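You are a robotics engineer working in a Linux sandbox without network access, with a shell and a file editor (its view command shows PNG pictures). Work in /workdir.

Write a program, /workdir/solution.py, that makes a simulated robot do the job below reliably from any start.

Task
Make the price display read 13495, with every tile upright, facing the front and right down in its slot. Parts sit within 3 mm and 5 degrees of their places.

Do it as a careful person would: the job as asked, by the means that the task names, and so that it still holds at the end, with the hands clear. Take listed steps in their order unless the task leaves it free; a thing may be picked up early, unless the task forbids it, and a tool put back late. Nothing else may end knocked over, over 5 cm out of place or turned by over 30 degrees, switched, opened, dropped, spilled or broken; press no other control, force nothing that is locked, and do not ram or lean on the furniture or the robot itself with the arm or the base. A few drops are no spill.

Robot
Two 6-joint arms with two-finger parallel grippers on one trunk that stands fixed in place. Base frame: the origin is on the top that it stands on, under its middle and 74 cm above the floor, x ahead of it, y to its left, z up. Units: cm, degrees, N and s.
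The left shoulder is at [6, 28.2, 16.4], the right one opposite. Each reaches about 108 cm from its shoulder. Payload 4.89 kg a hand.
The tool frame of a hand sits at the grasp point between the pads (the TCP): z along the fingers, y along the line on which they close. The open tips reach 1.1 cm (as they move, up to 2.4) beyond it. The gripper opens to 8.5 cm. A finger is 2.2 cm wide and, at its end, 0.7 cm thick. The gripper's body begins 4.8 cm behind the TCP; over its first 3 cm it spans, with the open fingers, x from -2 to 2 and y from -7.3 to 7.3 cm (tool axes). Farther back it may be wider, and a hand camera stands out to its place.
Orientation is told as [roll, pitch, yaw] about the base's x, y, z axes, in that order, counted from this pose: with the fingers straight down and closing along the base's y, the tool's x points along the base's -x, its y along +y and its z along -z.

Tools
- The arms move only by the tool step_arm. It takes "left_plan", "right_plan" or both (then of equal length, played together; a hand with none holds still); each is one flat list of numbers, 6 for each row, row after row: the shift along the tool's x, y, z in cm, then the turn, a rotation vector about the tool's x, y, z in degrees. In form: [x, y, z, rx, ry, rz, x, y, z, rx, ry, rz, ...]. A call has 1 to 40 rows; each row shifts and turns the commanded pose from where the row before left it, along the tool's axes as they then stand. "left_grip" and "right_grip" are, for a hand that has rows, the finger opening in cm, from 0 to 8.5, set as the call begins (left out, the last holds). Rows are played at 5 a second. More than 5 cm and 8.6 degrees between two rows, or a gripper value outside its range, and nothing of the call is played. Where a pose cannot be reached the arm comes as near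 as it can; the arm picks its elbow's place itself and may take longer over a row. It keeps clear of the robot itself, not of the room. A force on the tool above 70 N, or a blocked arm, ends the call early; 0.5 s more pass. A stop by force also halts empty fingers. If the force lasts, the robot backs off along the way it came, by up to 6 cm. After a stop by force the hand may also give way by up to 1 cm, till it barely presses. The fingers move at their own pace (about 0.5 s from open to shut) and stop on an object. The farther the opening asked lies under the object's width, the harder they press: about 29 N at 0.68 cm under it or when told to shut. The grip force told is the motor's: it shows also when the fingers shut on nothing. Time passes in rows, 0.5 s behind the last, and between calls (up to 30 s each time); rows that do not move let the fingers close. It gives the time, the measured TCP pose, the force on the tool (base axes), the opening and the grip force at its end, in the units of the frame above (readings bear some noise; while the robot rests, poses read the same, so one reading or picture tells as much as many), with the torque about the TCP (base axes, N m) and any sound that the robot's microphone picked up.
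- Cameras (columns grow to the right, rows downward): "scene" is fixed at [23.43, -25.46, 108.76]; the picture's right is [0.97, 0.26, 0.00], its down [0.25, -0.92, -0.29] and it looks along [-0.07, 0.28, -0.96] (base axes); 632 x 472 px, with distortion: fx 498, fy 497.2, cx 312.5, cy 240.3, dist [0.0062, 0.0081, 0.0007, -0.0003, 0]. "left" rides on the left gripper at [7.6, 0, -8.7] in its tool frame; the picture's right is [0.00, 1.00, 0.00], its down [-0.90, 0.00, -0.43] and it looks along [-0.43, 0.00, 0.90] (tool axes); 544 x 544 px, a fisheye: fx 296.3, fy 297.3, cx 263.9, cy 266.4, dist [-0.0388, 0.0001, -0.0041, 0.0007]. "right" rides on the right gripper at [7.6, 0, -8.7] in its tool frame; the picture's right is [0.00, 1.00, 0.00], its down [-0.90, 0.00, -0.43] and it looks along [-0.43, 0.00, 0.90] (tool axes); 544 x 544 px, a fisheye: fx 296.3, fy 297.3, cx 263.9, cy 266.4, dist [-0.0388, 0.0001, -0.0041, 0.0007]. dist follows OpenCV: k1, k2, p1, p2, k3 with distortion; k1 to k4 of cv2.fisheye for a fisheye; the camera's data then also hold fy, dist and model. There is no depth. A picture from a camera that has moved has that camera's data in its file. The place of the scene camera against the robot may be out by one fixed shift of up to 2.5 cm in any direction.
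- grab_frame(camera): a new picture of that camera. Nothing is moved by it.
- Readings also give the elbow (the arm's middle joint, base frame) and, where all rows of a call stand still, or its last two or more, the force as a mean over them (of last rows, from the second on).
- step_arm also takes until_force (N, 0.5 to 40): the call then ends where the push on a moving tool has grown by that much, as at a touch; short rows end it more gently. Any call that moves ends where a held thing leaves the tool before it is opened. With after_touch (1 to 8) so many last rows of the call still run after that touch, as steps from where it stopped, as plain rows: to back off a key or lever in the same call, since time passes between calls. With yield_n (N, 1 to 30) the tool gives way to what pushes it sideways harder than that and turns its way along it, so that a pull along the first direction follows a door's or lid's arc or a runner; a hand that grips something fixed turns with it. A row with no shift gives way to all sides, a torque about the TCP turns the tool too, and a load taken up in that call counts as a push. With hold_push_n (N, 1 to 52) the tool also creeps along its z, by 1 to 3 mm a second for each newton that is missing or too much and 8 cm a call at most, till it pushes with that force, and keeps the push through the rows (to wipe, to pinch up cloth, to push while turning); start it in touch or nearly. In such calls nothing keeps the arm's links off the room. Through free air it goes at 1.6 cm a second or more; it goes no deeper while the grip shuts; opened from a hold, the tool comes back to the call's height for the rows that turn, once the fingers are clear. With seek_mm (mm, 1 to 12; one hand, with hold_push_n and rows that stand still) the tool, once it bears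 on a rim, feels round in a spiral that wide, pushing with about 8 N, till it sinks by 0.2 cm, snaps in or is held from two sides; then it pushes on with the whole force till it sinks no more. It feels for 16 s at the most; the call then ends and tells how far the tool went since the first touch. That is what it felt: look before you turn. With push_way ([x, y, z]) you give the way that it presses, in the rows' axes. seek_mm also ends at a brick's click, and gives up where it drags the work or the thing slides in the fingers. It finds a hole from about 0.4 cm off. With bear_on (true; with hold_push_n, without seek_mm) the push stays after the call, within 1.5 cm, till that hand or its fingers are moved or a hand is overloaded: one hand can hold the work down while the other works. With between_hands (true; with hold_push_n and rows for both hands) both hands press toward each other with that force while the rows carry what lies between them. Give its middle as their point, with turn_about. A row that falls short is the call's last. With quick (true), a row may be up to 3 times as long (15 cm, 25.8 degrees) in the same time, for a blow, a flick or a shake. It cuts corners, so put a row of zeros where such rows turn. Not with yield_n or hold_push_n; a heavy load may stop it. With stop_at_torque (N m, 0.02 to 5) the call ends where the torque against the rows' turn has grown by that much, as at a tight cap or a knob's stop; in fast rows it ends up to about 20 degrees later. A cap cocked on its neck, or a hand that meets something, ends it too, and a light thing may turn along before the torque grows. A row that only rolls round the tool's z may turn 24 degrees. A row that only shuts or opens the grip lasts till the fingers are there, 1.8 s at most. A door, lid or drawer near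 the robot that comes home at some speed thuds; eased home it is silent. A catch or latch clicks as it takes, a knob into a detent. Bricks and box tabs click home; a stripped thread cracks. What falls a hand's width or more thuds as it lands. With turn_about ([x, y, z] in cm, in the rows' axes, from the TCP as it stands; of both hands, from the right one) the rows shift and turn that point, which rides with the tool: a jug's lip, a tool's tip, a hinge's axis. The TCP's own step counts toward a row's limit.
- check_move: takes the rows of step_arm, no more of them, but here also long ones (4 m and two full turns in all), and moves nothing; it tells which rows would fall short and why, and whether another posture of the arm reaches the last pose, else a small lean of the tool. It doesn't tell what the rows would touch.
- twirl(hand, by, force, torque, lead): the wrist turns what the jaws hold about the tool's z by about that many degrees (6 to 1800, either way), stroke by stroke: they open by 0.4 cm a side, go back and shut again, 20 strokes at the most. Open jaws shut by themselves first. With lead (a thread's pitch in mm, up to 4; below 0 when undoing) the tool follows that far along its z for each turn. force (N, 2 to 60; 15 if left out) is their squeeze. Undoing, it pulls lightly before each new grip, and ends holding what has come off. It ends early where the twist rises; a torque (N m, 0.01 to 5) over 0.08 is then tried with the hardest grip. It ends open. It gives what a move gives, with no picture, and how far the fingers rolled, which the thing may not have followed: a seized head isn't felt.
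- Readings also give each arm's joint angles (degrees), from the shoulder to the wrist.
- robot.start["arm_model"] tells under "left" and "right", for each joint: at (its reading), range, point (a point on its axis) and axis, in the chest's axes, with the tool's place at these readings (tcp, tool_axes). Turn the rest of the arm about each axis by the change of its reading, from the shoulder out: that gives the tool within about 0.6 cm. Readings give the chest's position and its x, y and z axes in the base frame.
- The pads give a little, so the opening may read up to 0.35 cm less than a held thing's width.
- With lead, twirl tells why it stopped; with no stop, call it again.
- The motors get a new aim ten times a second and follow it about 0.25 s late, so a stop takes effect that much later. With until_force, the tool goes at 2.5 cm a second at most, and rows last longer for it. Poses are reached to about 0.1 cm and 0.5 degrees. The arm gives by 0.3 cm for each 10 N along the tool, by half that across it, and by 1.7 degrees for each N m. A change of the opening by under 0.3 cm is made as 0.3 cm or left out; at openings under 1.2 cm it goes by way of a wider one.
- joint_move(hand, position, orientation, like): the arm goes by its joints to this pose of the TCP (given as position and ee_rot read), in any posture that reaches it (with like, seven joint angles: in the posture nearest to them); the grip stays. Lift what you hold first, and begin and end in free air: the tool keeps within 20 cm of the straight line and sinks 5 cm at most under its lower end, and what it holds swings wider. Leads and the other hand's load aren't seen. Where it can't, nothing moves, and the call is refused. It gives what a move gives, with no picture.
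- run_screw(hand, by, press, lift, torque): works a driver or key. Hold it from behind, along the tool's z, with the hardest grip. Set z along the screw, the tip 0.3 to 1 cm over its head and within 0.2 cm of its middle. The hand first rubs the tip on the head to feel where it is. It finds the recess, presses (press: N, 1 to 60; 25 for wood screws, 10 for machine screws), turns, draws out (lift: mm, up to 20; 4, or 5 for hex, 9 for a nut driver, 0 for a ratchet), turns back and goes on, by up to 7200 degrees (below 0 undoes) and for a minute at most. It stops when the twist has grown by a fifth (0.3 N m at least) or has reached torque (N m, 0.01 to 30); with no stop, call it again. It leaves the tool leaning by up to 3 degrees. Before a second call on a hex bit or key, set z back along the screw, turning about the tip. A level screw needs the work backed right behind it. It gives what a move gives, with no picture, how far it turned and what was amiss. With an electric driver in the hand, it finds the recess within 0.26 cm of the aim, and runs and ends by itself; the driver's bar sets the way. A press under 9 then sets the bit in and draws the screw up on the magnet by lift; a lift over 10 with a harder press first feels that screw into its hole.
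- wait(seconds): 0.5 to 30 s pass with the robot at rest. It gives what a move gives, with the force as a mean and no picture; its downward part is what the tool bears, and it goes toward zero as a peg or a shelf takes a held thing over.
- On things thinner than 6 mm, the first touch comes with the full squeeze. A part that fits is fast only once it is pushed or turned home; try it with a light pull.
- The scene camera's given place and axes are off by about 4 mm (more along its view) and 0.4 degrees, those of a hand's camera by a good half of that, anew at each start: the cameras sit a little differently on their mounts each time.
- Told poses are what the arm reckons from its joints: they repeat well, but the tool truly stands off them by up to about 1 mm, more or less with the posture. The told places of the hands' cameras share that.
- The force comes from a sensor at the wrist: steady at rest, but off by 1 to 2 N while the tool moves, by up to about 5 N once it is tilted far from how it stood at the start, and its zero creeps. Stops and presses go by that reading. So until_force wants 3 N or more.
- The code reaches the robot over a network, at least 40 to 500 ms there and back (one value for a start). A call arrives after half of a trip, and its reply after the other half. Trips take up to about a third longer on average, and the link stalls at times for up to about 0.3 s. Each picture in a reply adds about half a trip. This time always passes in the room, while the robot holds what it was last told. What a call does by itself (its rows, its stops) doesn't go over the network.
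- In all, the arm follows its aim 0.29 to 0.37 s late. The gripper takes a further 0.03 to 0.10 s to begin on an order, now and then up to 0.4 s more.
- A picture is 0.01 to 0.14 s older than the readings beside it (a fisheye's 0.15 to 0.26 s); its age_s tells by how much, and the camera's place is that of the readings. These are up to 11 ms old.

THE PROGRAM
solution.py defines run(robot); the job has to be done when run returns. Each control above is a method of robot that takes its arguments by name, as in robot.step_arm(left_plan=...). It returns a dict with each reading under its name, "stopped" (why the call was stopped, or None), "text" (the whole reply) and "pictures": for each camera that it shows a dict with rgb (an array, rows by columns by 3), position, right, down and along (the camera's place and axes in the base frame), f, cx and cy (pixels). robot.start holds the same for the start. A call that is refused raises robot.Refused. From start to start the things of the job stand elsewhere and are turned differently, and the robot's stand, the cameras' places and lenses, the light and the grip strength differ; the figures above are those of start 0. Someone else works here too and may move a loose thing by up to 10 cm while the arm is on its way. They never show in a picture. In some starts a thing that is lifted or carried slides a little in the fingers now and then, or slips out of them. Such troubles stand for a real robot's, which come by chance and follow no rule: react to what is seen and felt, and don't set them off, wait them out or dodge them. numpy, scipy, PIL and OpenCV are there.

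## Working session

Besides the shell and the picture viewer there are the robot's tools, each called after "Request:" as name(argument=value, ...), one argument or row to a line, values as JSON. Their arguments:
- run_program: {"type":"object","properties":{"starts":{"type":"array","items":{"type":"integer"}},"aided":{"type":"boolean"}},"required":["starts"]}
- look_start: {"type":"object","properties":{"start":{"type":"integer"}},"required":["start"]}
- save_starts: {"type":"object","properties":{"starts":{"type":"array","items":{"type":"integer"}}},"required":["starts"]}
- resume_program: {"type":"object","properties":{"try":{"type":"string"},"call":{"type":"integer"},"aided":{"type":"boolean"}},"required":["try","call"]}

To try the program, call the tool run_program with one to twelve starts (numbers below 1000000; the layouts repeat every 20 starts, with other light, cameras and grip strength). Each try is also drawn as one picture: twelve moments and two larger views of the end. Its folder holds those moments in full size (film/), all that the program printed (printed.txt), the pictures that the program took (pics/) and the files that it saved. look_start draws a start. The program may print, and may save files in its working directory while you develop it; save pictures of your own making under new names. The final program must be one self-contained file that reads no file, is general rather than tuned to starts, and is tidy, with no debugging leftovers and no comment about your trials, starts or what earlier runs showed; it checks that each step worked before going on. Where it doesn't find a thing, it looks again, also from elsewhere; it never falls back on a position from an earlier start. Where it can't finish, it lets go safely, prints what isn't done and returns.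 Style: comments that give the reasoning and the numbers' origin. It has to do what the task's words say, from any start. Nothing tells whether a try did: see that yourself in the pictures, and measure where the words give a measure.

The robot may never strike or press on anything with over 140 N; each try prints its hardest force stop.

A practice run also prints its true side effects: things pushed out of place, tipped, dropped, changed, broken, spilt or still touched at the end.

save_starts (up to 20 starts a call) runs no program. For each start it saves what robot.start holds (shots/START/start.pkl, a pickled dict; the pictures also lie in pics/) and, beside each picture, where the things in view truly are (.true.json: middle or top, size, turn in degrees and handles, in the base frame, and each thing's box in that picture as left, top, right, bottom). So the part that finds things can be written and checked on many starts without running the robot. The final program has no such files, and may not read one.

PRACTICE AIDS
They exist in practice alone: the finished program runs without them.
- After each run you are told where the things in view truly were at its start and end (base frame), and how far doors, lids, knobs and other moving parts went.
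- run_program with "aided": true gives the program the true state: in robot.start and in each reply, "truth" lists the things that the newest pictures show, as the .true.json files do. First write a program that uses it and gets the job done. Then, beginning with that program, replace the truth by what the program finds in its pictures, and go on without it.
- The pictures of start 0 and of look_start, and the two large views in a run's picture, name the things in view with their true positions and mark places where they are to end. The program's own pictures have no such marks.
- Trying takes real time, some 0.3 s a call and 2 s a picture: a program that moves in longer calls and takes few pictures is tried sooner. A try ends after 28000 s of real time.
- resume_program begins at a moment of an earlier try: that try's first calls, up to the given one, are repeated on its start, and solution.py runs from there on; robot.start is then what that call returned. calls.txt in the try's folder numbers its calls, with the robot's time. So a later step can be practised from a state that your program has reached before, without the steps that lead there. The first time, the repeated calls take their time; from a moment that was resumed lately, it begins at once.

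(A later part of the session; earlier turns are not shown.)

Request:
run_program(
  starts=[50,55,56,57,58,59,60,61],
  aided=true,
)

```text
start 50: the program ran to its end; ended at 958 s after 305 calls; force stops 0; side effects: none; picture: runs/022_start50/film.png
truly, at the start (base frame, cm): price display middle [17.2, 8.1, 6.2], turned 96.0 degrees; digit one tile middle [28.8, 19.7, 5.8], turned 90.0 degrees; digit three tile middle [29.2, 42.2, 5.8], turned 90.0 degrees; digit four tile middle [29.2, -7.3, 5.8], turned 90.0 degrees; digit nine tile middle [29.2, -22.3, 5.8], turned 90.0 degrees; digit five tile middle [28.8, 34.7, 5.8], turned 90.0 degrees; digit seven tile middle [28.8, 0.3, 5.8], turned 90.0 degrees; digit two tile middle [29.2, -14.8, 5.8], turned 90.0 degrees; digit eight tile middle [28.8, 27.2, 5.8], turned 90.0 degrees
truly, at the end (base frame, cm): price display middle [17.2, 8.1, 6.2], turned 96.0 degrees; digit one tile middle [18.4, -1.8, 10.0], turned 96.0 degrees; digit three tile middle [17.8, 4.5, 10.0], turned 95.0 degrees; digit four tile middle [17.1, 10.7, 10.0], turned 96.0 degrees; digit nine tile middle [16.5, 17.1, 10.0], turned 96.0 degrees; digit five tile middle [15.9, 23.2, 10.0], turned 96.0 degrees
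Setback: the tile slipped out of the fingers
Setback: tile 3 is not to be seen
Setback: the tile in the hand does not show a 3
Setback: tile 9 does not stand in its rack
Setback: the tile slipped out of the fingers
Done.

start 55: the program ran to its end; ended at 534 s after 212 calls; force stops 0; side effects: none; picture: runs/022_start55/film.png
truly, at the start (base frame, cm): price display middle [22.5, 6.3, 6.2], turned 83.0 degrees; digit one tile middle [33.8, 14.7, 5.8], turned 90.0 degrees; digit three tile middle [34.2, 37.2, 5.8], turned 90.0 degrees; digit four tile middle [34.2, -12.3, 5.8], turned 90.0 degrees; digit nine tile middle [34.2, -27.3, 5.8], turned 90.0 degrees; digit five tile middle [33.8, 29.7, 5.8], turned 90.0 degrees; digit two tile middle [34.2, -19.8, 5.8], turned 90.0 degrees; digit seven tile middle [33.8, -4.7, 5.8], turned 90.0 degrees; digit eight tile middle [33.8, 22.2, 5.8], turned 90.0 degrees
truly, at the end (base frame, cm): price display middle [22.5, 6.3, 6.2], turned 83.0 degrees; digit one tile middle [21.5, -3.7, 10.0], turned 83.0 degrees; digit three tile middle [22.3, 2.5, 10.0], turned 83.0 degrees; digit four tile middle [23.1, 8.8, 10.0], turned 83.0 degrees; digit nine tile middle [23.8, 15.1, 10.0], turned 83.0 degrees; digit five tile middle [24.5, 21.4, 10.0], turned 83.0 degrees
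Setback: the tile slipped out of the fingers
Setback: tile 1 does not stand in its rack
Setback: the tile slipped out of the fingers
Setback: tile 9 does not stand in its rack
Done.

start 56: the program crashed; ended at 528 s after 199 calls; force stops 0; side effects: none; picture: runs/022_start56/film.png
truly, at the start (base frame, cm): price display middle [30.9, 4.4, 6.2], turned 83.0 degrees; digit one tile middle [43.8, 14.7, 5.8], turned 90.0 degrees; digit three tile middle [44.2, 37.2, 5.8], turned 90.0 degrees; digit four tile middle [44.2, -12.3, 5.8], turned 90.0 degrees; digit nine tile middle [44.2, -27.3, 5.8], turned 90.0 degrees; digit five tile middle [43.8, 29.7, 5.8], turned 90.0 degrees; digit eight tile middle [43.8, 22.2, 5.8], turned 90.0 degrees; digit two tile middle [44.2, -19.8, 5.8], turned 90.0 degrees; digit seven tile middle [43.8, -4.7, 5.8], turned 90.0 degrees
truly, at the end (base frame, cm): price display middle [30.9, 4.4, 6.2], turned 83.0 degrees; digit one tile middle [30.0, -5.5, 10.0], turned 83.0 degrees; digit three tile middle [30.7, 0.7, 10.0], turned 83.0 degrees; digit four tile middle [31.4, 7.0, 10.0], turned 83.0 degrees; digit nine tile middle [32.2, 13.2, 10.0], turned 83.0 degrees; digit five tile middle [49.4, 10.2, 0.2], turned 0.0 degrees; digit seven tile middle [43.8, -4.7, 5.8], turned 90.0 degrees; digit eight tile middle [44.3, 22.3, 5.8], turned 90.0 degrees; digit two tile middle [44.2, -19.8, 5.8], turned 90.0 degrees
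Setback: the tile slipped out of the fingers
Setback: tile 3 does not stand in its rack
Setback: tile 5 does not stand in its rack
Traceback (most recent call last):
  File "solution.py", line 1420, in run
    job.work()
    ~~~~~~~~^^
  File "solution.py", line 1415, in work
    self.attempt(self.press_home if slot in self.heights else self.place, slot)
    ~~~~~~~~~~~~^^^^^^^^^^^^^^^^^^^^^^^^^^^^^^^^^^^^^^^^^^^^^^^^^^^^^^^^^^^^^^^
  File "solution.py", line 1397, in attempt
    step(*arguments)
    ~~~~^^^^^^^^^^^^
  File "solution.py", line 1381, in place
    if not self.insert(slot, arm, hold):
           ~~~~~~~~~~~^^^^^^^^^^^^^^^^^
  File "solution.py", line 1437, in _w
    r = inner(*a, **k)
  File "solution.py", line 1153, in insert
    view = self.sight_foot(arm, slot, hold, height_known=attempt > 0)
  File "solution.py", line 1492, in _dropping
    k = self.rng.integers(2, len(way) - 1)
  File "numpy/random/_generator.pyx", line 677, in numpy.random._generator.Generator.integers
  File "numpy/random/_bounded_integers.pyx", line 1334, in numpy.random._bounded_integers._rand_int64
ValueError: low >= high

start 57: the program ran to its end; ended at 2504 s after 655 calls; force stops 0; side effects: ws tile on the floor; picture: runs/022_start57/film.png
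truly, at the start (base frame, cm): price display middle [27.6, 4.0, 6.2], turned 81.0 degrees; digit one tile middle [43.8, 14.7, 5.8], turned 90.0 degrees; digit three tile middle [44.2, 37.2, 5.8], turned 90.0 degrees; digit four tile middle [44.2, -12.3, 5.8], turned 90.0 degrees; digit nine tile middle [44.2, -27.3, 5.8], turned 90.0 degrees; digit five tile middle [43.8, 29.7, 5.8], turned 90.0 degrees; digit two tile middle [44.2, -19.8, 5.8], turned 90.0 degrees; digit seven tile middle [43.8, -4.7, 5.8], turned 90.0 degrees; digit eight tile middle [43.8, 22.2, 5.8], turned 90.0 degrees
truly, at the end (base frame, cm): price display middle [27.6, 4.0, 6.2], turned 81.0 degrees; digit one tile middle [26.2, -5.9, 10.0], turned 81.0 degrees; digit three tile middle [27.2, 0.2, 10.0], turned 81.0 degrees; digit nine tile middle [29.2, 12.8, 10.0], turned 81.0 degrees; digit five tile middle [30.2, 19.0, 10.0], turned 81.0 degrees
Setback: the tile slipped out of the fingers
Setback: tile 4 does not stand in its rack
Setback: tile 4 is not to be seen
Setback: tile 4 is not to be seen
Setback: tile 4 is not to be seen
Setback: tile 4 is not to be seen
Setback: tile 4 is not to be seen
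Setback: tile 4 is not to be seen
Setback: the fingers had no room beside tile 4
Setback: tile 4 is not to be seen
Not done: the digits [4] are not seen to be down in their slots.

start 58: the program ran to its end; ended at 760 s after 292 calls; force stops 0; side effects: none; picture: runs/022_start58/film.png
truly, at the start (base frame, cm): price display middle [28.0, 5.6, 6.2], turned 80.0 degrees; digit one tile middle [43.8, 14.7, 5.8], turned 90.0 degrees; digit three tile middle [44.2, 37.2, 5.8], turned 90.0 degrees; digit four tile middle [44.2, -12.3, 5.8], turned 90.0 degrees; digit nine tile middle [44.2, -27.3, 5.8], turned 90.0 degrees; digit five tile middle [43.8, 29.7, 5.8], turned 90.0 degrees; digit seven tile middle [43.8, -4.7, 5.8], turned 90.0 degrees; digit two tile middle [44.2, -19.8, 5.8], turned 90.0 degrees; digit eight tile middle [43.8, 22.2, 5.8], turned 90.0 degrees
truly, at the end (base frame, cm): price display middle [28.0, 5.6, 6.2], turned 80.0 degrees; digit one tile middle [26.5, -4.3, 10.0], turned 80.0 degrees; digit three tile middle [27.6, 2.0, 10.0], turned 80.0 degrees; digit four tile middle [28.7, 8.2, 10.0], turned 80.0 degrees; digit nine tile middle [29.8, 14.4, 10.0], turned 80.0 degrees; digit five tile middle [30.9, 20.6, 10.0], turned 80.0 degrees
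Setback: the tile slipped out of the fingers
Setback: tile 1 does not stand in its rack
Setback: the fingers did not close on the tile
Setback: the fingers had no room beside tile 1
Setback: the tile slipped out of the fingers
Setback: the tile slipped out of the fingers
Done.

start 59: the program ran to its end; ended at 527 s after 206 calls; force stops 0; side effects: none; picture: runs/022_start59/film.png
truly, at the start (base frame, cm): price display middle [25.7, 5.7, 6.2], turned 86.0 degrees; digit one tile middle [43.8, 14.7, 5.8], turned 90.0 degrees; digit three tile middle [44.2, 37.2, 5.8], turned 90.0 degrees; digit four tile middle [44.2, -12.3, 5.8], turned 90.0 degrees; digit nine tile middle [44.2, -27.3, 5.8], turned 90.0 degrees; digit five tile middle [43.8, 29.7, 5.8], turned 90.0 degrees; digit eight tile middle [43.8, 22.2, 5.8], turned 90.0 degrees; digit two tile middle [44.2, -19.8, 5.8], turned 90.0 degrees; digit seven tile middle [43.8, -4.7, 5.8], turned 90.0 degrees
truly, at the end (base frame, cm): price display middle [25.7, 5.7, 6.2], turned 86.0 degrees; digit one tile middle [25.2, -4.3, 10.0], turned 86.0 degrees; digit three tile middle [25.7, 1.9, 10.0], turned 86.0 degrees; digit four tile middle [26.1, 8.2, 10.0], turned 86.0 degrees; digit nine tile middle [26.6, 14.6, 10.0], turned 86.0 degrees; digit five tile middle [27.1, 20.8, 10.0], turned 86.0 degrees
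Setback: the tile slipped out of the fingers
Setback: tile 9 does not stand in its rack
Setback: the tile slipped out of the fingers
Setback: tile 5 does not stand in its rack
Done.

start 60: the program ran to its end; ended at 492 s after 201 calls; force stops 0; side effects: none; picture: runs/022_start60/film.png
truly, at the start (base frame, cm): price display middle [15.5, 3.9, 6.2], turned 98.0 degrees; digit one tile middle [33.8, 14.7, 5.8], turned 90.0 degrees; digit three tile middle [34.2, 37.2, 5.8], turned 90.0 degrees; digit four tile middle [34.2, -12.3, 5.8], turned 90.0 degrees; digit nine tile middle [34.2, -27.3, 5.8], turned 90.0 degrees; digit five tile middle [33.8, 29.7, 5.8], turned 90.0 degrees; digit eight tile middle [33.8, 22.2, 5.8], turned 90.0 degrees; digit two tile middle [34.2, -19.8, 5.8], turned 90.0 degrees; digit seven tile middle [33.8, -4.7, 5.8], turned 90.0 degrees
truly, at the end (base frame, cm): price display middle [15.5, 3.9, 6.2], turned 98.0 degrees; digit one tile middle [17.2, -6.0, 10.0], turned 98.0 degrees; digit three tile middle [16.2, 0.2, 10.0], turned 98.0 degrees; digit four tile middle [15.3, 6.5, 10.0], turned 98.0 degrees; digit nine tile middle [14.5, 12.7, 10.0], turned 98.0 degrees; digit five tile middle [13.6, 19.0, 10.0], turned 98.0 degrees
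Setback: the tile slipped out of the fingers
Setback: the tile slipped out of the fingers
Setback: tile 9 does not stand in its rack
Setback: the tile slipped out of the fingers
Done.

start 61: the program ran to its end; ended at 1143 s after 385 calls; force stops 0; side effects: none; picture: runs/022_start61/film.png
truly, at the start (base frame, cm): price display middle [23.6, 7.0, 6.2], turned 91.0 degrees; digit one tile middle [33.8, 19.7, 5.8], turned 90.0 degrees; digit three tile middle [34.2, 42.2, 5.8], turned 90.0 degrees; digit four tile middle [34.2, -7.3, 5.8], turned 90.0 degrees; digit nine tile middle [34.2, -22.3, 5.8], turned 90.0 degrees; digit five tile middle [33.8, 34.7, 5.8], turned 90.0 degrees; digit seven tile middle [33.8, 0.3, 5.8], turned 90.0 degrees; digit two tile middle [34.2, -14.8, 5.8], turned 90.0 degrees; digit eight tile middle [33.8, 27.2, 5.8], turned 90.0 degrees
truly, at the end (base frame, cm): price display middle [23.5, 7.0, 6.2], turned 91.0 degrees; digit one tile middle [24.0, -3.0, 10.0], turned 91.0 degrees; digit three tile middle [23.9, 3.3, 10.0], turned 91.0 degrees; digit four tile middle [23.7, 9.6, 10.0], turned 92.0 degrees; digit nine tile middle [23.5, 16.0, 10.0], turned 92.0 degrees; digit five tile middle [23.4, 22.2, 10.0], turned 91.0 degrees
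Setback: the tile slipped out of the fingers
Setback: the tile slipped out of the fingers
Setback: tile 9 does not stand in its rack
Setback: tile 9 is not to be seen
Setback: the tile slipped out of the fingers
Setback: the tile slipped out of the fingers
Setback: the fingers had no room beside tile 9
Setback: the tile slipped out of the fingers
Done.
```

```bash
cd /workdir; wc -l dev/f*.py; ls runs | tail -20
```

```text
  237 dev/f1_motion.py
  401 dev/f2_vision.py
  786 dev/f3_job.py
 1424 total
017_start41
018_start45
019_start43
020_start48
020_start49
020_start50
020_start51
020_start52
020_start53
020_start54
020_start55
021_start51
022_start50
022_start55
022_start56
022_start57
022_start58
022_start59
022_start60
022_start61
```

```bash
cd /workdir; python dev/rsum.py 022 | head -80; echo; grep -n "" runs/022_start57/log.txt | cut -c1-200 | tail -120
```

```text
50 Done. cal 0.88 min 0.71 | ok ok ok 
  L97 drop 9: s@101 !tile 3 is not to be seen@739! F34(N z8.5 tilt19 roll0) P5.7 !tile in hand does not sh@876! LAY F4(9 z0.2 tilt90 roll0) P5.7 pass ok 
  L951 drop 5: s@955 ok
55 Done. cal 0.82 min 0.49 | L33 drop 1: s@37 F4(1 z2.9 tilt90 roll90) P0.4 pass ok ok ok 
  L142 drop 9: s@146 F4(N z0.2 tilt90 roll0) P5.7 pass ok ok
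56 ValueError: low >= high cal 0.84 min 0.64 | ok 
  L54 drop 3: s@58 F8(N z4.8 tilt23 roll0) P5.7 pass pass ok ok ok F4(5 z5.9 tilt0 roll0) P0.4 LAY
57 Not done: the digits [4] cal 0.88 min 0.72 | ok ok 
  L76 drop 4: s@80 !tile 4 is not to be seen@629! !tile 4 is not to be seen@1231! ok ok !tile 4 is not to be seen@1800! !tile 4 is not to be seen@2288! !tile 4 is not to be seen@2772! !tile 4 is not to be seen@3293! F197(N z1.0 tilt89 roll4) !fingers had no room beside t@3627! !tile 4 is not to be seen@4104!
58 Done. cal 0.81 min 0.61 | L33 drop 1: s@37 F8(1 z1.4 tilt89 roll26) P5.7 !fingers did not close on the@132! F4(1 z1.3 tilt90 roll30) !fingers had no room beside t@186! s@200 ok B B ok ok ok F23(1 z2.9 tilt90 roll90) P0.4 s@648 F4(1 z1.2 tilt80 roll2) P5.7 pass ok
59 Done. cal 0.9 min 0.69 | ok ok ok 
  L97 drop 9: s@101 F4(9 z1.1 tilt79 roll2) P5.7 pass ok 
  L163 drop 5: s@167 F4(5 z1.2 tilt77 roll0) P5.7 pass ok
60 Done. cal 0.9 min 0.66 | ok ok 
  L76 drop 4: s@80 ok 
  L114 drop 9: s@118 F4(9 z0.2 tilt90 roll0) P5.7 s@152 F4(9 z0.2 tilt90 roll0) P5.7 pass ok ok
61 Done. cal 0.84 min 0.62 | ok ok 
  L76 drop 4: s@80 ok s@115 F4(9 z6.5 tilt11 roll0) P5.7 pass pass B ok !tile 9 is not to be seen@766! B ok F33(N z1.1 tilt87 roll10) P5.7 s@819 F4(N z1.0 tilt85 roll6) P5.7 s@840 F4(N z1.0 tilt87 roll6) P5.7 DRAG !fingers had no room beside t@861! F4(N z0.2 tilt90 roll0) P5.7 s@888 F4(9 z0.2 tilt90 roll0) P5.7 pass ok

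3990:read tile None
3991:read tile None
3992:read tile None
3993:read tile None
3994:read tile 1
3995:read tile None
3996:read tile None
3997:read tile None
3998:read tile None
3999:read tile None
4000:read tile None
4001:read tile None
4002:read tile None
4003:read tile None
4004:read tile None
4005:read tile None
4006:read tile None
4007:read tile 7
4008:read tile None
4009:read tile None
4010:read tile None
4011:read tile None
4012:read tile None
4013:read tile None
4014:move right park [ 56.  -24.5  70.    0.  -70.    0. ] -> [ 56.04 -24.41  70.04] [0.3, -70.0, -0.1] F [-0.8, 1.1, -0.1] op 8.5 t 2436.8   
4015:move left view_spot [ 21.55  -5.53  28.   -90.     0.     0.  ] -> [21.54 -5.51 27.85] [0.0, 0.2, -90.1] F [0.2, -0.5, 0.0] op 8.5 t 2442.2   
4016:move left view_spot [ 17.55 -13.53  28.     0.     0.     0.  ] -> [ 17.61 -13.55  27.99] [0.2, 0.0, -0.1] F [0.6, -0.7, 0.0] op 8.5 t 2446.1   
4017:move left view_spot [ 21.55 -21.53  28.    90.     0.     0.  ] -> [ 21.51 -21.54  28.04] [0.2, 0.4, 90.0] F [-0.3, 0.6, 0.4] op 8.5 t 2450.0   
4018:move left view_spot [  31.21  -16.12   28.   -165.    -10.      0.  ] -> [ 31.27 -16.03  28.  ] [0.0, -9.9, -165.0] F [-0.1, -0.7, 0.2] op 8.5 t 2458.1   
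4019:fitted 0.63 [ 43.4 -12.6   3.4]
4020:read tile 1
4021:read tile None
4022:read tile None
4023:read tile None
4024:read tile None
4025:read tile None
4026:read tile 1
4027:read tile None
4028:read tile None
4029:read tile None
4030:read tile None
4031:read tile None
4032:read tile None
4033:read tile None
4034:read tile None
4035:read tile None
4036:read tile None
4037:read tile None
4038:read tile None
4039:read tile None
4040:read tile None
4041:read tile None
4042:read tile None
4043:read tile None
4044:read tile None
4045:read tile None
4046:read tile None
4047:read tile None
4048:read tile None
4049:read tile None
4050:move left view_spot [  31.45   -3.63   23.   -135.    -20.      0.  ] -> [31.43 -3.66 23.03] [-0.2, -20.0, -135.0] F [0.8, 0.1, 1.0] op 8.5 t 2467.3   
4051:move left view_spot [ 13.06  -5.04  23.   -45.   -15.     0.  ] -> [13.07 -5.05 22.98] [0.1, -15.1, -44.9] F [0.8, 0.8, 1.0] op 8.5 t 2471.2   
4052:move left park [ 56.   24.5  70.    0.  -70.    0. ] -> [55.9  24.49 70.04] [0.1, -69.9, -0.1] F [-0.3, -0.1, 0.3] op 8.5 t 2478.6   
4053:move right view_spot [ 31.45 -23.43  23.   135.   -20.     0.  ] -> [ 31.4  -23.51  23.01] [0.3, -20.2, 134.8] F [0.1, -0.7, -0.5] op 8.5 t 2485.2   
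4054:fitted 0.65 [ 44.2 -19.7   5.8]
4055:read tile 2
4056:read tile 2
4057:read tile None
4058:read tile None
4059:read tile 1
4060:read tile None
4061:read tile None
4062:read tile None
4063:read tile None
4064:read tile None
4065:read tile None
4066:read tile None
4067:read tile None
4068:read tile None
4069:read tile None
4070:read tile None
4071:read tile None
4072:read tile None
4073:read tile None
4074:read tile None
4075:read tile None
4076:read tile None
4077:read tile None
4078:read tile None
4079:read tile None
4080:read tile None
4081:read tile None
4082:read tile None
4083:read tile None
4084:read tile None
4085:read tile None
4086:read tile None
4087:read tile None
4088:read tile None
4089:read tile None
4090:read tile None
4091:read tile None
4092:read tile None
4093:read tile None
4094:read tile None
4095:read tile None
4096:read tile None
4097:read tile None
4098:read tile None
4099:read tile None
4100:read tile None
4101:read tile None
4102:read tile None
4103:read tile None
4104:read tile None
4105:SETBACK tile 4 is not to be seen
4106:move right face_display [ 47.3    0.77  24.   160.89 -40.     0.  ] -> [47.22  0.76 23.94] [0.0, -39.7, 160.9] F [0.5, -1.3, -1.7] op 8.5 t 2496.4   
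4107:refit [0.05 0.02 0.09] [27.6   3.95 80.98] share 0.82
4108:heights {0: -0.02, 1: 0.01, 3: 0.03, 4: -0.01}
4109:move right park [ 56.  -24.5  70.    0.  -70.    0. ] -> [ 56.05 -24.47  70.09] [0.1, -70.0, -0.3] F [-1.2, 0.6, 0.2] op 8.5 t 2503.9   
```

```bash
cd /workdir; cat dev/f3_job.py | sed -n 1,400p
```

```text
# ---------------------------------------------------------------------------------------------------- grasps

# The tips reach so far down a tile's faces. It may then slide by 2 cm and still be held, and when the tips are just
# over a slot's mouth, its foot is within 1 cm of the floor, to which it sinks by its own weight.
BITE = 3.3
# Ways to hold a tile by its top: the camera to either side of it, the hand upright or leaning where room is short.
HOLDS = [(flip, lean) for lean in (0, -15, -30) for flip in (0, -180)]


def tips_height(lean):
    """Of the TCP over the lowest corner of the shut tips."""
    return TIPS * np.cos(np.radians(lean)) + HALF_FINGER * abs(np.sin(np.radians(lean)))


def tip_reach(opening):
    """The fingers swing on arcs: their tips reach 2.4 cm beyond the TCP when shut and 1.1 cm when open."""
    return TIPS - 1.3 * (opening / 8.5) ** 2.7


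def top_grasp(centre, axes, hold):
    """The pose that holds an upright tile by its top, with the pads (2 cm beyond the TCP) on its middle line."""
    flip, lean = hold
    yaw = np.degrees(np.arctan2(axes[1, 1], axes[0, 1])) + flip
    to_camera = -turn(UP, yaw)[:, 0]
    tilt = axes[:, 2] @ to_camera
    lean += np.degrees(np.arcsin(tilt))
    tips = centre + (HALF_TILE[2] - BITE) * (tilt * to_camera + UP)
    return pose(tips + tips_height(lean) * UP - 2.0 * np.sin(np.radians(lean)) * to_camera, yaw, lean)


def top_frame(hold):
    """The tool's frame in the tile's for a hold."""
    grasp = top_grasp(np.zeros(3), np.eye(3), hold)
    return frame(grasp[:3], axes_of(grasp))


def hold_of(held, holds):
    """Which of these holds a tile is in, to within 6 degrees; None if in none."""
    matching = (hold for hold in holds if np.allclose(held[:3, :3] @ top_frame(hold)[:3, :3], np.eye(3), atol=0.1))
    return next(matching, None)


def foot_of(held):
    """The middle of a held tile's lower edge, in the tool's frame. Shut pads keep it in their middle plane."""
    return (held @ [0, 0, -HALF_TILE[2], 1])[:3] * [1, 0, 1]


def side_frame(along=0, slant=0, tip=0):
    """The tool's frame in the tile's with the faces gripped 2 cm deep at a long edge, so far along from its middle.

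    The hand may slant in the tile's plane, and be tipped out of it: the pads then tip the tile as they shut.
    """
    axes = turn(UP, tip) @ turn([1, 0, 0], slant) @ np.array([[0, 0, 1], [-1, 0, 0], [0, -1, 0]]).T
    return frame([0, HALF_TILE[1] - 1, along] - (TIPS - 1) * axes[:, 2], axes)


def loose_grasps():
    """(merit, the tool's frame in the tile's, width between the pads) for a tile that lies anyhow.

    By the faces is best, as it is firm. A tile that lies flat can only be taken across its long edges; that holds
    better the nearer it is to the middle, the deeper and the less slanted. Beside a wall the hand keeps a bit aside.
    """
    grasps = [(1 + 0.005 * hold[1], top_frame(hold), THICKNESS) for hold in HOLDS]
    for along, slant, tip in product((-3.5, 0, 3.5), (-30, 0, 30), range(-30, 31, 15)):
        merit = 0.3 - 0.04 * abs(along) - 0.004 * abs(slant) - 0.015 * abs(tip)
        grasps.append((merit, side_frame(along, slant, tip), THICKNESS))
    for slant, along, depth, aside in product(range(-60, 61, 15), (-3, -1.5, 0, 1.5, 3), (0.1, 0.7), (-0.35, 0, 0.35)):
        axes = turn([0, 1, 0], slant - 90)
        tips = np.array([HALF_FINGER * abs(np.sin(np.radians(slant))) - depth, aside, along])
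        merit = 0.3 * depth - 0.006 * abs(slant) - 0.04 * abs(along) - 1.1 * abs(aside)
        grasps.append((merit, frame(tips - tip_reach(WIDTH) * axes[:, 2], axes), WIDTH))
    return [(merit, turned @ tool, width) for merit, tool, width in grasps for turned in ALIKE]


def opening_for(width):
    """The opening with which a loose tile is come at: its place is known to some 3 mm, and it may stand askew."""
    return max(width + 1.2, 2.0)


def hand_balls(opening):
    """The hand as rows of (x, y, z, radius) in the tool's frame: body, camera, tapering fingers and their links."""
    balls = [(0, y, -6.3, 2.0) for y in (-2, 0, 2)] + [(0, 0, z, 4.2) for z in range(-11, -30, -3)]
    balls += [(*turn(UP, around) @ [2.6, 0, -9.4], 1.4) for around in range(0, 360, 30)]
    balls += [(-4.9, y, z, 1.2) for y in (-1.5, 0, 1.5) for z in (-9.1, -10.5, -12)]    # a bulge opposite the camera
    balls += [(7.6, 0, -9.7, 2.8), (5, 0, -11.5, 2.8)]
    joint = np.array([opening / 2 + 2.4, tip_reach(opening) - 4.9])
    knuckle = np.array([5.4 + 0.08 * opening, -6.1 - 0.28 * opening])
    for x, y in product((-1, 0, 1), (-1, 1)):
        for back in (0.35, 0.9, 1.6, 2.4, 3.3, 4.3, 5.4, 6.6):
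            radius = 0.3 + 0.19 * back
            aside = max(HALF_FINGER - radius, 0.4)
            balls.append((x * aside, y * (opening / 2 + radius), tip_reach(opening) - back, radius))
        balls += [(0.8 * x, y * out, z, 0.8) for out, z in np.linspace(joint, knuckle, 5)]
    return np.array(balls)


# ---------------------------------------------------------------------------------------------------- the workplace

# Pairs of poses (x, y, z, yaw, lean; mirrored for the right arm) that show the whole bench, from above and from the
# front. The later pairs serve if the first shows too little.
SURVEYS = [((34, 8, 42, -90, 0), (52, 14, 32, -168, -25)), ((38, 14, 48, -70, 0), (58, 6, 40, -172, -20)),
           ((30, 4, 44, -110, 0), (48, 10, 34, -168, -20))]
# Two rings of views (heading, distance, height, lean) round a spot: a steep one for a tile that lies, and a low
# one for a tile that stands on an edge.
LOOKOUTS = [[(-90, 8, 28, 0), (0, 4, 28, 0), (90, 8, 28, 0), (165, 10, 28, -10)],
            [(-135, 14, 23, -20), (-45, 12, 23, -15), (45, 12, 23, -15), (135, 14, 23, -20)]]


class Workplace:
    """What is known of the things on the bench, how to see them, and how to move the arms among them.

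    One arm works at a time while the other is parked, except when they meet to pass a tile on.
    """

    def __init__(self, robot):
        self.robot = robot
        self.arms = [Arm(robot, side) for side in HANDS]
        self.active = self.arms[0]
        self.mounts = {side: np.zeros(6) for side in HANDS}
        self.mount_doubt = 0.25     # cm and degrees by which the mounts may yet be off
        self.display = None         # x, y and yaw of its right
        self.homes = {}             # by digit, where each tile stood in the racks
        self.racked = set()         # the digits that still stand there
        self.heights = {}           # by slot, how far over its floor the right tile stands

    def other(self, arm):
        return self.arms[arm is self.arms[0]]

    def display_axes(self):
        return turn(UP, self.display[2] - 90)

    def on_display(self, front, right, up):
        return np.array([*self.display[:2], 0]) + self.display_axes() @ [front, right, up]

    def in_slot(self, slot, z, front=0.0, right=0.0):
        return self.on_display(HALF_TILE[0] + front, FIRST_SLOT + SLOT_PITCH * slot + right, z)

    def racks(self):
        """x and y of the middle of the row of racks."""
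        homes = np.array(list(self.homes.values()))
        return homes[:, 0].mean(), (homes[:, 1].min() + homes[:, 1].max()) / 2

    def standing(self):
        """(centre, axes) of the tiles in the racks and in the display."""
        return ([(self.homes[digit], np.eye(3)) for digit in self.racked]
                + [(self.in_slot(slot, FLOOR_Z + HALF_TILE[2]), self.display_axes()) for slot in self.heights])

    def scenery(self, margin=0.0):
        """The boxes of those tiles and of the racks, which are 4.5 wide, 2.65 high and end 5.3 beyond a tile."""
        half = np.array([2.25, 5.3, 2.65]) + margin
        boxes = [(WOOD, np.array([self.racks()[0], y, 0]), np.eye(3), -half, half) for _, y, _ in self.homes.values()]
        return boxes + [(WHITE, *tile, -HALF_TILE - margin, HALF_TILE + margin) for tile in self.standing()]

    def clutter(self):
        return [(IGNORED, *box[1:]) for box in self.scenery(0.5)]

    def obstacles(self):
        return self.scenery() + display_boxes(self.display)

    def clearance(self, arm, way, idle_joints=None, from_ready=False):
        """The least room along a way, beyond the margins below, and the joint angles at its end."""
        body, idle = arm.linkage, self.other(arm).linkage
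        idle_balls = idle.balls(self.other(arm).parked_joints if idle_joints is None else idle_joints)
        hand, shoulder = body.link >= 4, body.link <= 1
        start, joints = (arm.ready, arm.ready_joints) if from_ready else (arm.pose, arm.joints)
        least = np.inf
        for p in along_way(start, way, 8, 30):
            joints = body.solve(p, joints)
            if joints is None:
                return -np.inf, None
            balls, radius = body.balls(joints), body.radius
            # The robot halts about 4 cm short of itself. The scene camera's pole, 2.5 cm in radius, is behind the
            # trunk's middle.
            gaps = [cdist(balls[hand], balls[shoulder]) - radius[hand, None] - radius[shoulder] - 4.0,
                    cdist(balls, idle_balls) - radius[:, None] - idle.radius - 4.5,
                    np.linalg.norm(balls[:, :2] - [-3, 0], axis=1) - radius - 5.0]
            if self.display is not None:
                gap = box_gap(balls, self.on_display(0, 0, 0), self.display_axes(), [-0.8, -19.2, 0], [0.8, 19.2, 15])
                gaps.append((gap - radius - 1.0)[body.link < 5])
            if len(self.homes) >= len(PRICE):
                # The wall's duct is 65.5 cm behind the racks, and the bench ends 70 cm to the left of their middle.
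                x, y = self.racks()
                gaps += [balls[:, 0] - radius - (x - 65.5) - 2.0, (y + 70 - balls[:, 1] - radius)[body.link > 1]]
            least = min(least, *(gap.min() for gap in gaps))
        return least, joints

    @staticmethod
    def ways(arm, goal):
        """Ways to a goal: straight, high over the things, and by a place far ahead where the wrist can turn."""
        start = [arm.ready] if arm.is_parked() else []
        here, ahead = (start or [arm.pose])[0], [54, 14 * arm.sign, 36]
        over = [raised(here, max(here[2], 32)), raised(goal, max(goal[2], 32))]
        return [[*start, *by, goal] for by in ([], over, [pose(ahead, here[3], 0), pose(ahead, goal[3], 0)])]

    def route(self, arm, goal, *onward, idle_joints=None):
        """(room, joint angles, way): the first way to the goal that has room to spare, else the roomiest."""
        best = (-np.inf, None, [goal])
        for way in self.ways(arm, goal):
            best = max(best, (*self.clearance(arm, [*way, *onward], idle_joints), way), key=lambda rated: rated[0])
            if best[0] > 1.5:
                break
        return best

    def park(self, arm):
        if not arm.is_parked():
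            arm.move(*self.route(arm, arm.ready, idle_joints=self.other(arm).joints)[2], arm.parked)

    def travel(self, arm, goal, least=-1, grip=None):
        """Park the other arm and go to the goal, unless less room than least is left of the margins."""
        room, _, way = self.route(arm, goal)
        if room < least:
            return False
        self.park(self.other(arm))
        self.active = arm
        return arm.move(*way, rest=2, grip=grip)     # the rest lets a picture, up to 0.26 s old, show the goal

    def look(self, arm):
        picture = self.robot.grab_frame(camera=arm.side)['pictures'][arm.side]
        return View(arm.side, picture, arm.point, arm.axes, arm.opening)

    def survey(self, arms, *places):
        return [self.look(arm) for arm, (x, y, z, yaw, lean) in product(arms, places)
                if self.travel(arm, pose([x, y * arm.sign, z], yaw * arm.sign, lean))]

    def view_display(self, arm, front, right, up, yaw, lean):
        """A list with one view from there, or from farther off where room is short; empty if there is none."""
        yaw = np.clip(self.display[2] - 90 + yaw * arm.sign, -172, 172)
        for farther in (0, 4, 8, 14):
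            place = self.on_display(front + farther, right * arm.sign, up + farther / 2)
            if self.travel(arm, pose(place, yaw, lean), least=0.5):
                return [self.look(arm)]
        return []

    def note_tiles(self, views):
        """Enter the tiles that these views show from the front and that are not yet known."""
        sights = [sight for view in views if view.facing(self.mounts[view.side])[0, 2] < -0.5
                  for sight in seek_tiles(view, self.mounts[view.side])]
        for _, digit, centre in sorted(sights, key=lambda sight: -sight[0]):
            if digit not in self.homes and all(np.linalg.norm(centre - home) > 4 for home in self.homes.values()):
                self.homes[digit] = centre
                self.racked.add(digit)

    def refit_display(self, views, spread=0.5, reaches=(5, 2, 2), slack=0, least=0.45):
        """Follow the display, which is loose. In its right place, two thirds or more of its outline are found.

        Only its ends tell where it is lengthwise, so the fit starts anew every 1.5 cm within that slack.
        """
        def model(x):
            return display_boxes(x), dict(zip(HANDS, x[3:].reshape(2, 6)))

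        mounts, spreads = [self.mounts[side] for side in HANDS], [spread, spread, 2 * spread] + [self.mount_doubt] * 12
        places = [self.display + slide * self.display_axes()[:, 1] for slide in np.arange(-slack, slack + 1, 1.5)]
        fits = [fit(views, model, np.hstack([place, *mounts]), spreads, self.clutter(), reaches) for place in places]
        x, share = max(fits, key=lambda fitted: fitted[1])
        if share > least:
            self.display, self.mounts = x[:3], model(x)[1]
        return share > least

    def find_display(self, arms):
        """Search the whole bench for the display. Gives the views that it took."""
        views = []
        for places in SURVEYS:
            views += self.survey(arms, *places)
            if not self.homes:
                self.note_tiles(views)
            score, place = seek_display(views, self.mounts) if len(views) > 1 else (0, None)
            if score > 0.2:
                self.display = place
                # Blue things behind it can draw that line out by some 6 cm.
                if self.refit_display(views, 3, (8, 4, 4), slack=6):
                    return views
        raise Setback('the display is not to be seen')

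    def calibrate(self):
        """Fit the display's place and both mounts to views from all round it.

        A slot forgives about 2 mm, and the cameras sit off their told places by as much.
        """
        far = self.find_display(self.arms)
        around = (8, 0, 21, -170, -10), (6, -4, 21, -90, 0), (8, 0, 23, 0, 0), (6, 4, 21, 90, 0)
        near = [view for arm, place in product(self.arms[::-1], around) for view in self.view_display(arm, *place)]
        if not self.refit_display(far + near, 1, (8, 4, 2, 2), least=0.6):
            raise Setback('the pictures of the display do not agree')
        self.mount_doubt = 1e-4
        self.homes, self.racked = {}, set()     # with the mounts known, the tiles' places are good to 1 mm, not 1 cm
        self.note_tiles(far)

    def face_display(self):
        """A view of the display's whole front. If it is not where it was, it is searched for anew."""
        arm = self.active
        for _ in range(3):
            views = self.view_display(arm, 20, 0, 24, -170, -40)
            if views and self.refit_display(views):
                return views[0]
            arm = self.other(arm)
            self.find_display([arm])
        raise Setback('the display cannot be read')

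    def read_display(self):
        """Note the slots that show their digit, upright and to the front, and how high each tile stands."""
        view, heights = self.face_display(), {}
        mount, axes = self.mounts[view.side], self.display_axes()
        for slot, digit in enumerate(PRICE):
            # From a tile that is down to one that only just stands in the slot's mouth.
            middle = self.in_slot(slot, FLOOR_Z + HALF_TILE[2] + 3.3)
            scores = match_digits(view, mount, middle + HALF_TILE[0] * axes[:, 0], axes[:, 1], UP, (0.45, 4.2))
            best, row, _ = np.unravel_index(scores.argmax(), scores.shape)
            if best == digit and scores.max() > 0.65:
                middle += GRAIN * (scores.shape[1] // 2 - row) * UP
                middle, _, _ = align_digit(view, mount, digit, middle, axes, [0.02, 0.3, 0.5, 1, 1, 0.5])
                heights[slot] = middle[2] - HALF_TILE[2] - FLOOR_Z
        self.heights = heights

    def inspect(self, arm, digit):
        """Centre and axes of a racked tile from close by; it may lean a little in its rack."""
        view, mount, centre = self.look(arm), self.mounts[arm.side], self.homes[digit]
        scores = match_digits(view, mount, centre, np.array([0, 1, 0]), UP, (1.8, 3.6))
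        best, row, column = np.unravel_index(scores.argmax(), scores.shape)
        eye = view.eye(mount)
        ray = centre + GRAIN * np.array([0, column - scores.shape[2] // 2, scores.shape[1] // 2 - row]) - eye
        centre, axes, score = align_digit(view, mount, digit, behind_face(eye, ray), np.eye(3), [1, 1, 0.02, 2, 1.5, 1])
        # A tile that is askew in its own plane is not down in the rack, so its height is not known.
        if best != digit or score < 0.85 or abs(axes[1, 2]) > np.radians(4):
            self.racked.discard(digit)
            raise Setback(f'tile {digit} does not stand in its rack')
        return centre, axes

    def seek_loose(self, digit, spot):
        """The frame of a tile that lies about, and whether its digit showed. It is looked for first near the spot."""
        (x, y), known, obstacles, views = self.racks(), self.standing(), self.obstacles(), []
        for centre in ([x - 3, spot[1]], [x - 3, y + 20], [x - 3, y - 20], [self.display[0] - 6, spot[1]]):
            guesses = []
            # A fit may rest on one view and be its mirror image, so a doubtful one waits for the second ring.
            for ring, least in zip(LOOKOUTS, (0.8, 0.6)):
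                new = [view for lookout in ring for view in self.view_spot(centre, *lookout)]
                views = (views + new)[-8:]
                guesses += [guess for view in new for guess in tile_shaped(view, self.mounts[view.side])]
                tried, fits = list(known), []
                for guess in guesses:
                    # A ring shows the bench well for 25 cm around.
                    if np.linalg.norm(guess[0][:2] - centre) < 25 and not any(same_place(guess, t, 1.0) for t in tried):
                        tried.append(guess)
                        fits.append(fit_tile(views, self.mounts, *guess, obstacles))
                for ground in (0, 1.4) if len(views) > 1 else ():       # the bench, and the display's foot
                    fits.append(fit_edgewise(views, self.mounts, centre, ground, obstacles))
                found = self.choose_loose(digit, views, fits, least)
                if found:
                    return found
        raise Setback(f'tile {digit} is not to be seen')

    def choose_loose(self, digit, views, fits, least):
        """Of these fits, the best that is the tile or shows a blank back, as seek_loose gives it; else None."""
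        for share, *place in sorted(fits, key=lambda fitted: -fitted[0]):
            read, tile = read_tile(views, self.mounts, frame(*place))
            if read == digit and share < least - 0.15:
                # It is there, but a part of it is hidden, so that its slope was misjudged.
                slopes = [place[1] @ turn(axis, by) for axis, by in product(np.eye(3)[1:], (-30, -15, 15, 30))]
                share, *place = max((fit_tile(views, self.mounts, place[0], axes, self.obstacles()) for axes in slopes),
                                    key=lambda fitted: fitted[0])
                read, tile = read_tile(views, self.mounts, frame(*place))
            # The right digit on its face makes up for a part of the outline.
            if read in (digit, None) and share > least - 0.15 * (read == digit):
                if not any(same_place(place, known, 2.0) for known in self.standing()):
                    return tile, read == digit
        return None

    def view_spot(self, centre, heading, distance, height, lean):
        """A list with one view of a spot by either hand, its fingers opened out of the way; empty if there is none."""
        place = [*centre, height] - distance * turn(UP, heading)[:, 0]
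        for arm in (self.active, self.other(self.active)):
            if self.travel(arm, pose(place, heading if heading < 150 else -heading * arm.sign, lean), 0.5, grip=8.5):
                return [self.look(arm)]
        return []


# ---------------------------------------------------------------------------------------------------- the job

# Offsets (front, right) at which a slot is tried: twice where it is seen, then round it by its tolerance.
SEARCH = [(0, 0), (0, 0), (0, -0.2), (0, 0.2), (0.2, 0), (-0.2, 0), (0, -0.4), (0, 0.4), (0.2, -0.25), (-0.2, 0.25),
          (0.2, 0.25), (-0.2, -0.25), (0, -0.7), (0, 0.7)]
TOUCH = 5       # N: clear of the force sensor's noise, and too little to push the light display far
TRIES = 12      # for each slot; getting back one fallen tile can take four


class Job(Workplace):
    def __init__(self, robot):
        super().__init__(robot)
        self.digit = None       # the tile that is being worked on
        self.last_seen = {}     # by digit, where to look for a tile first
        self.missed = []        # the tool's frames in which a fallen tile was not caught

    # ---- holding a tile

    def close_on(self, arm, tile, width, retreat):
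        """Grip a tile (a frame) that is so wide between the pads. The opening tells whether that worked."""
        arm.move(arm.pose, grip=max(width - 1, 0), rest=2)
        if abs(arm.opening - width) > 0.2 + 0.03 * width:
            arm.move(arm.pose, arm.pose, retreat, step=1.0, grip=width + 1.6)
            raise Setback('the fingers did not close on the tile')
        held, pads = np.linalg.inv(arm.tool) @ tile, (TIPS - 1) * UP
```

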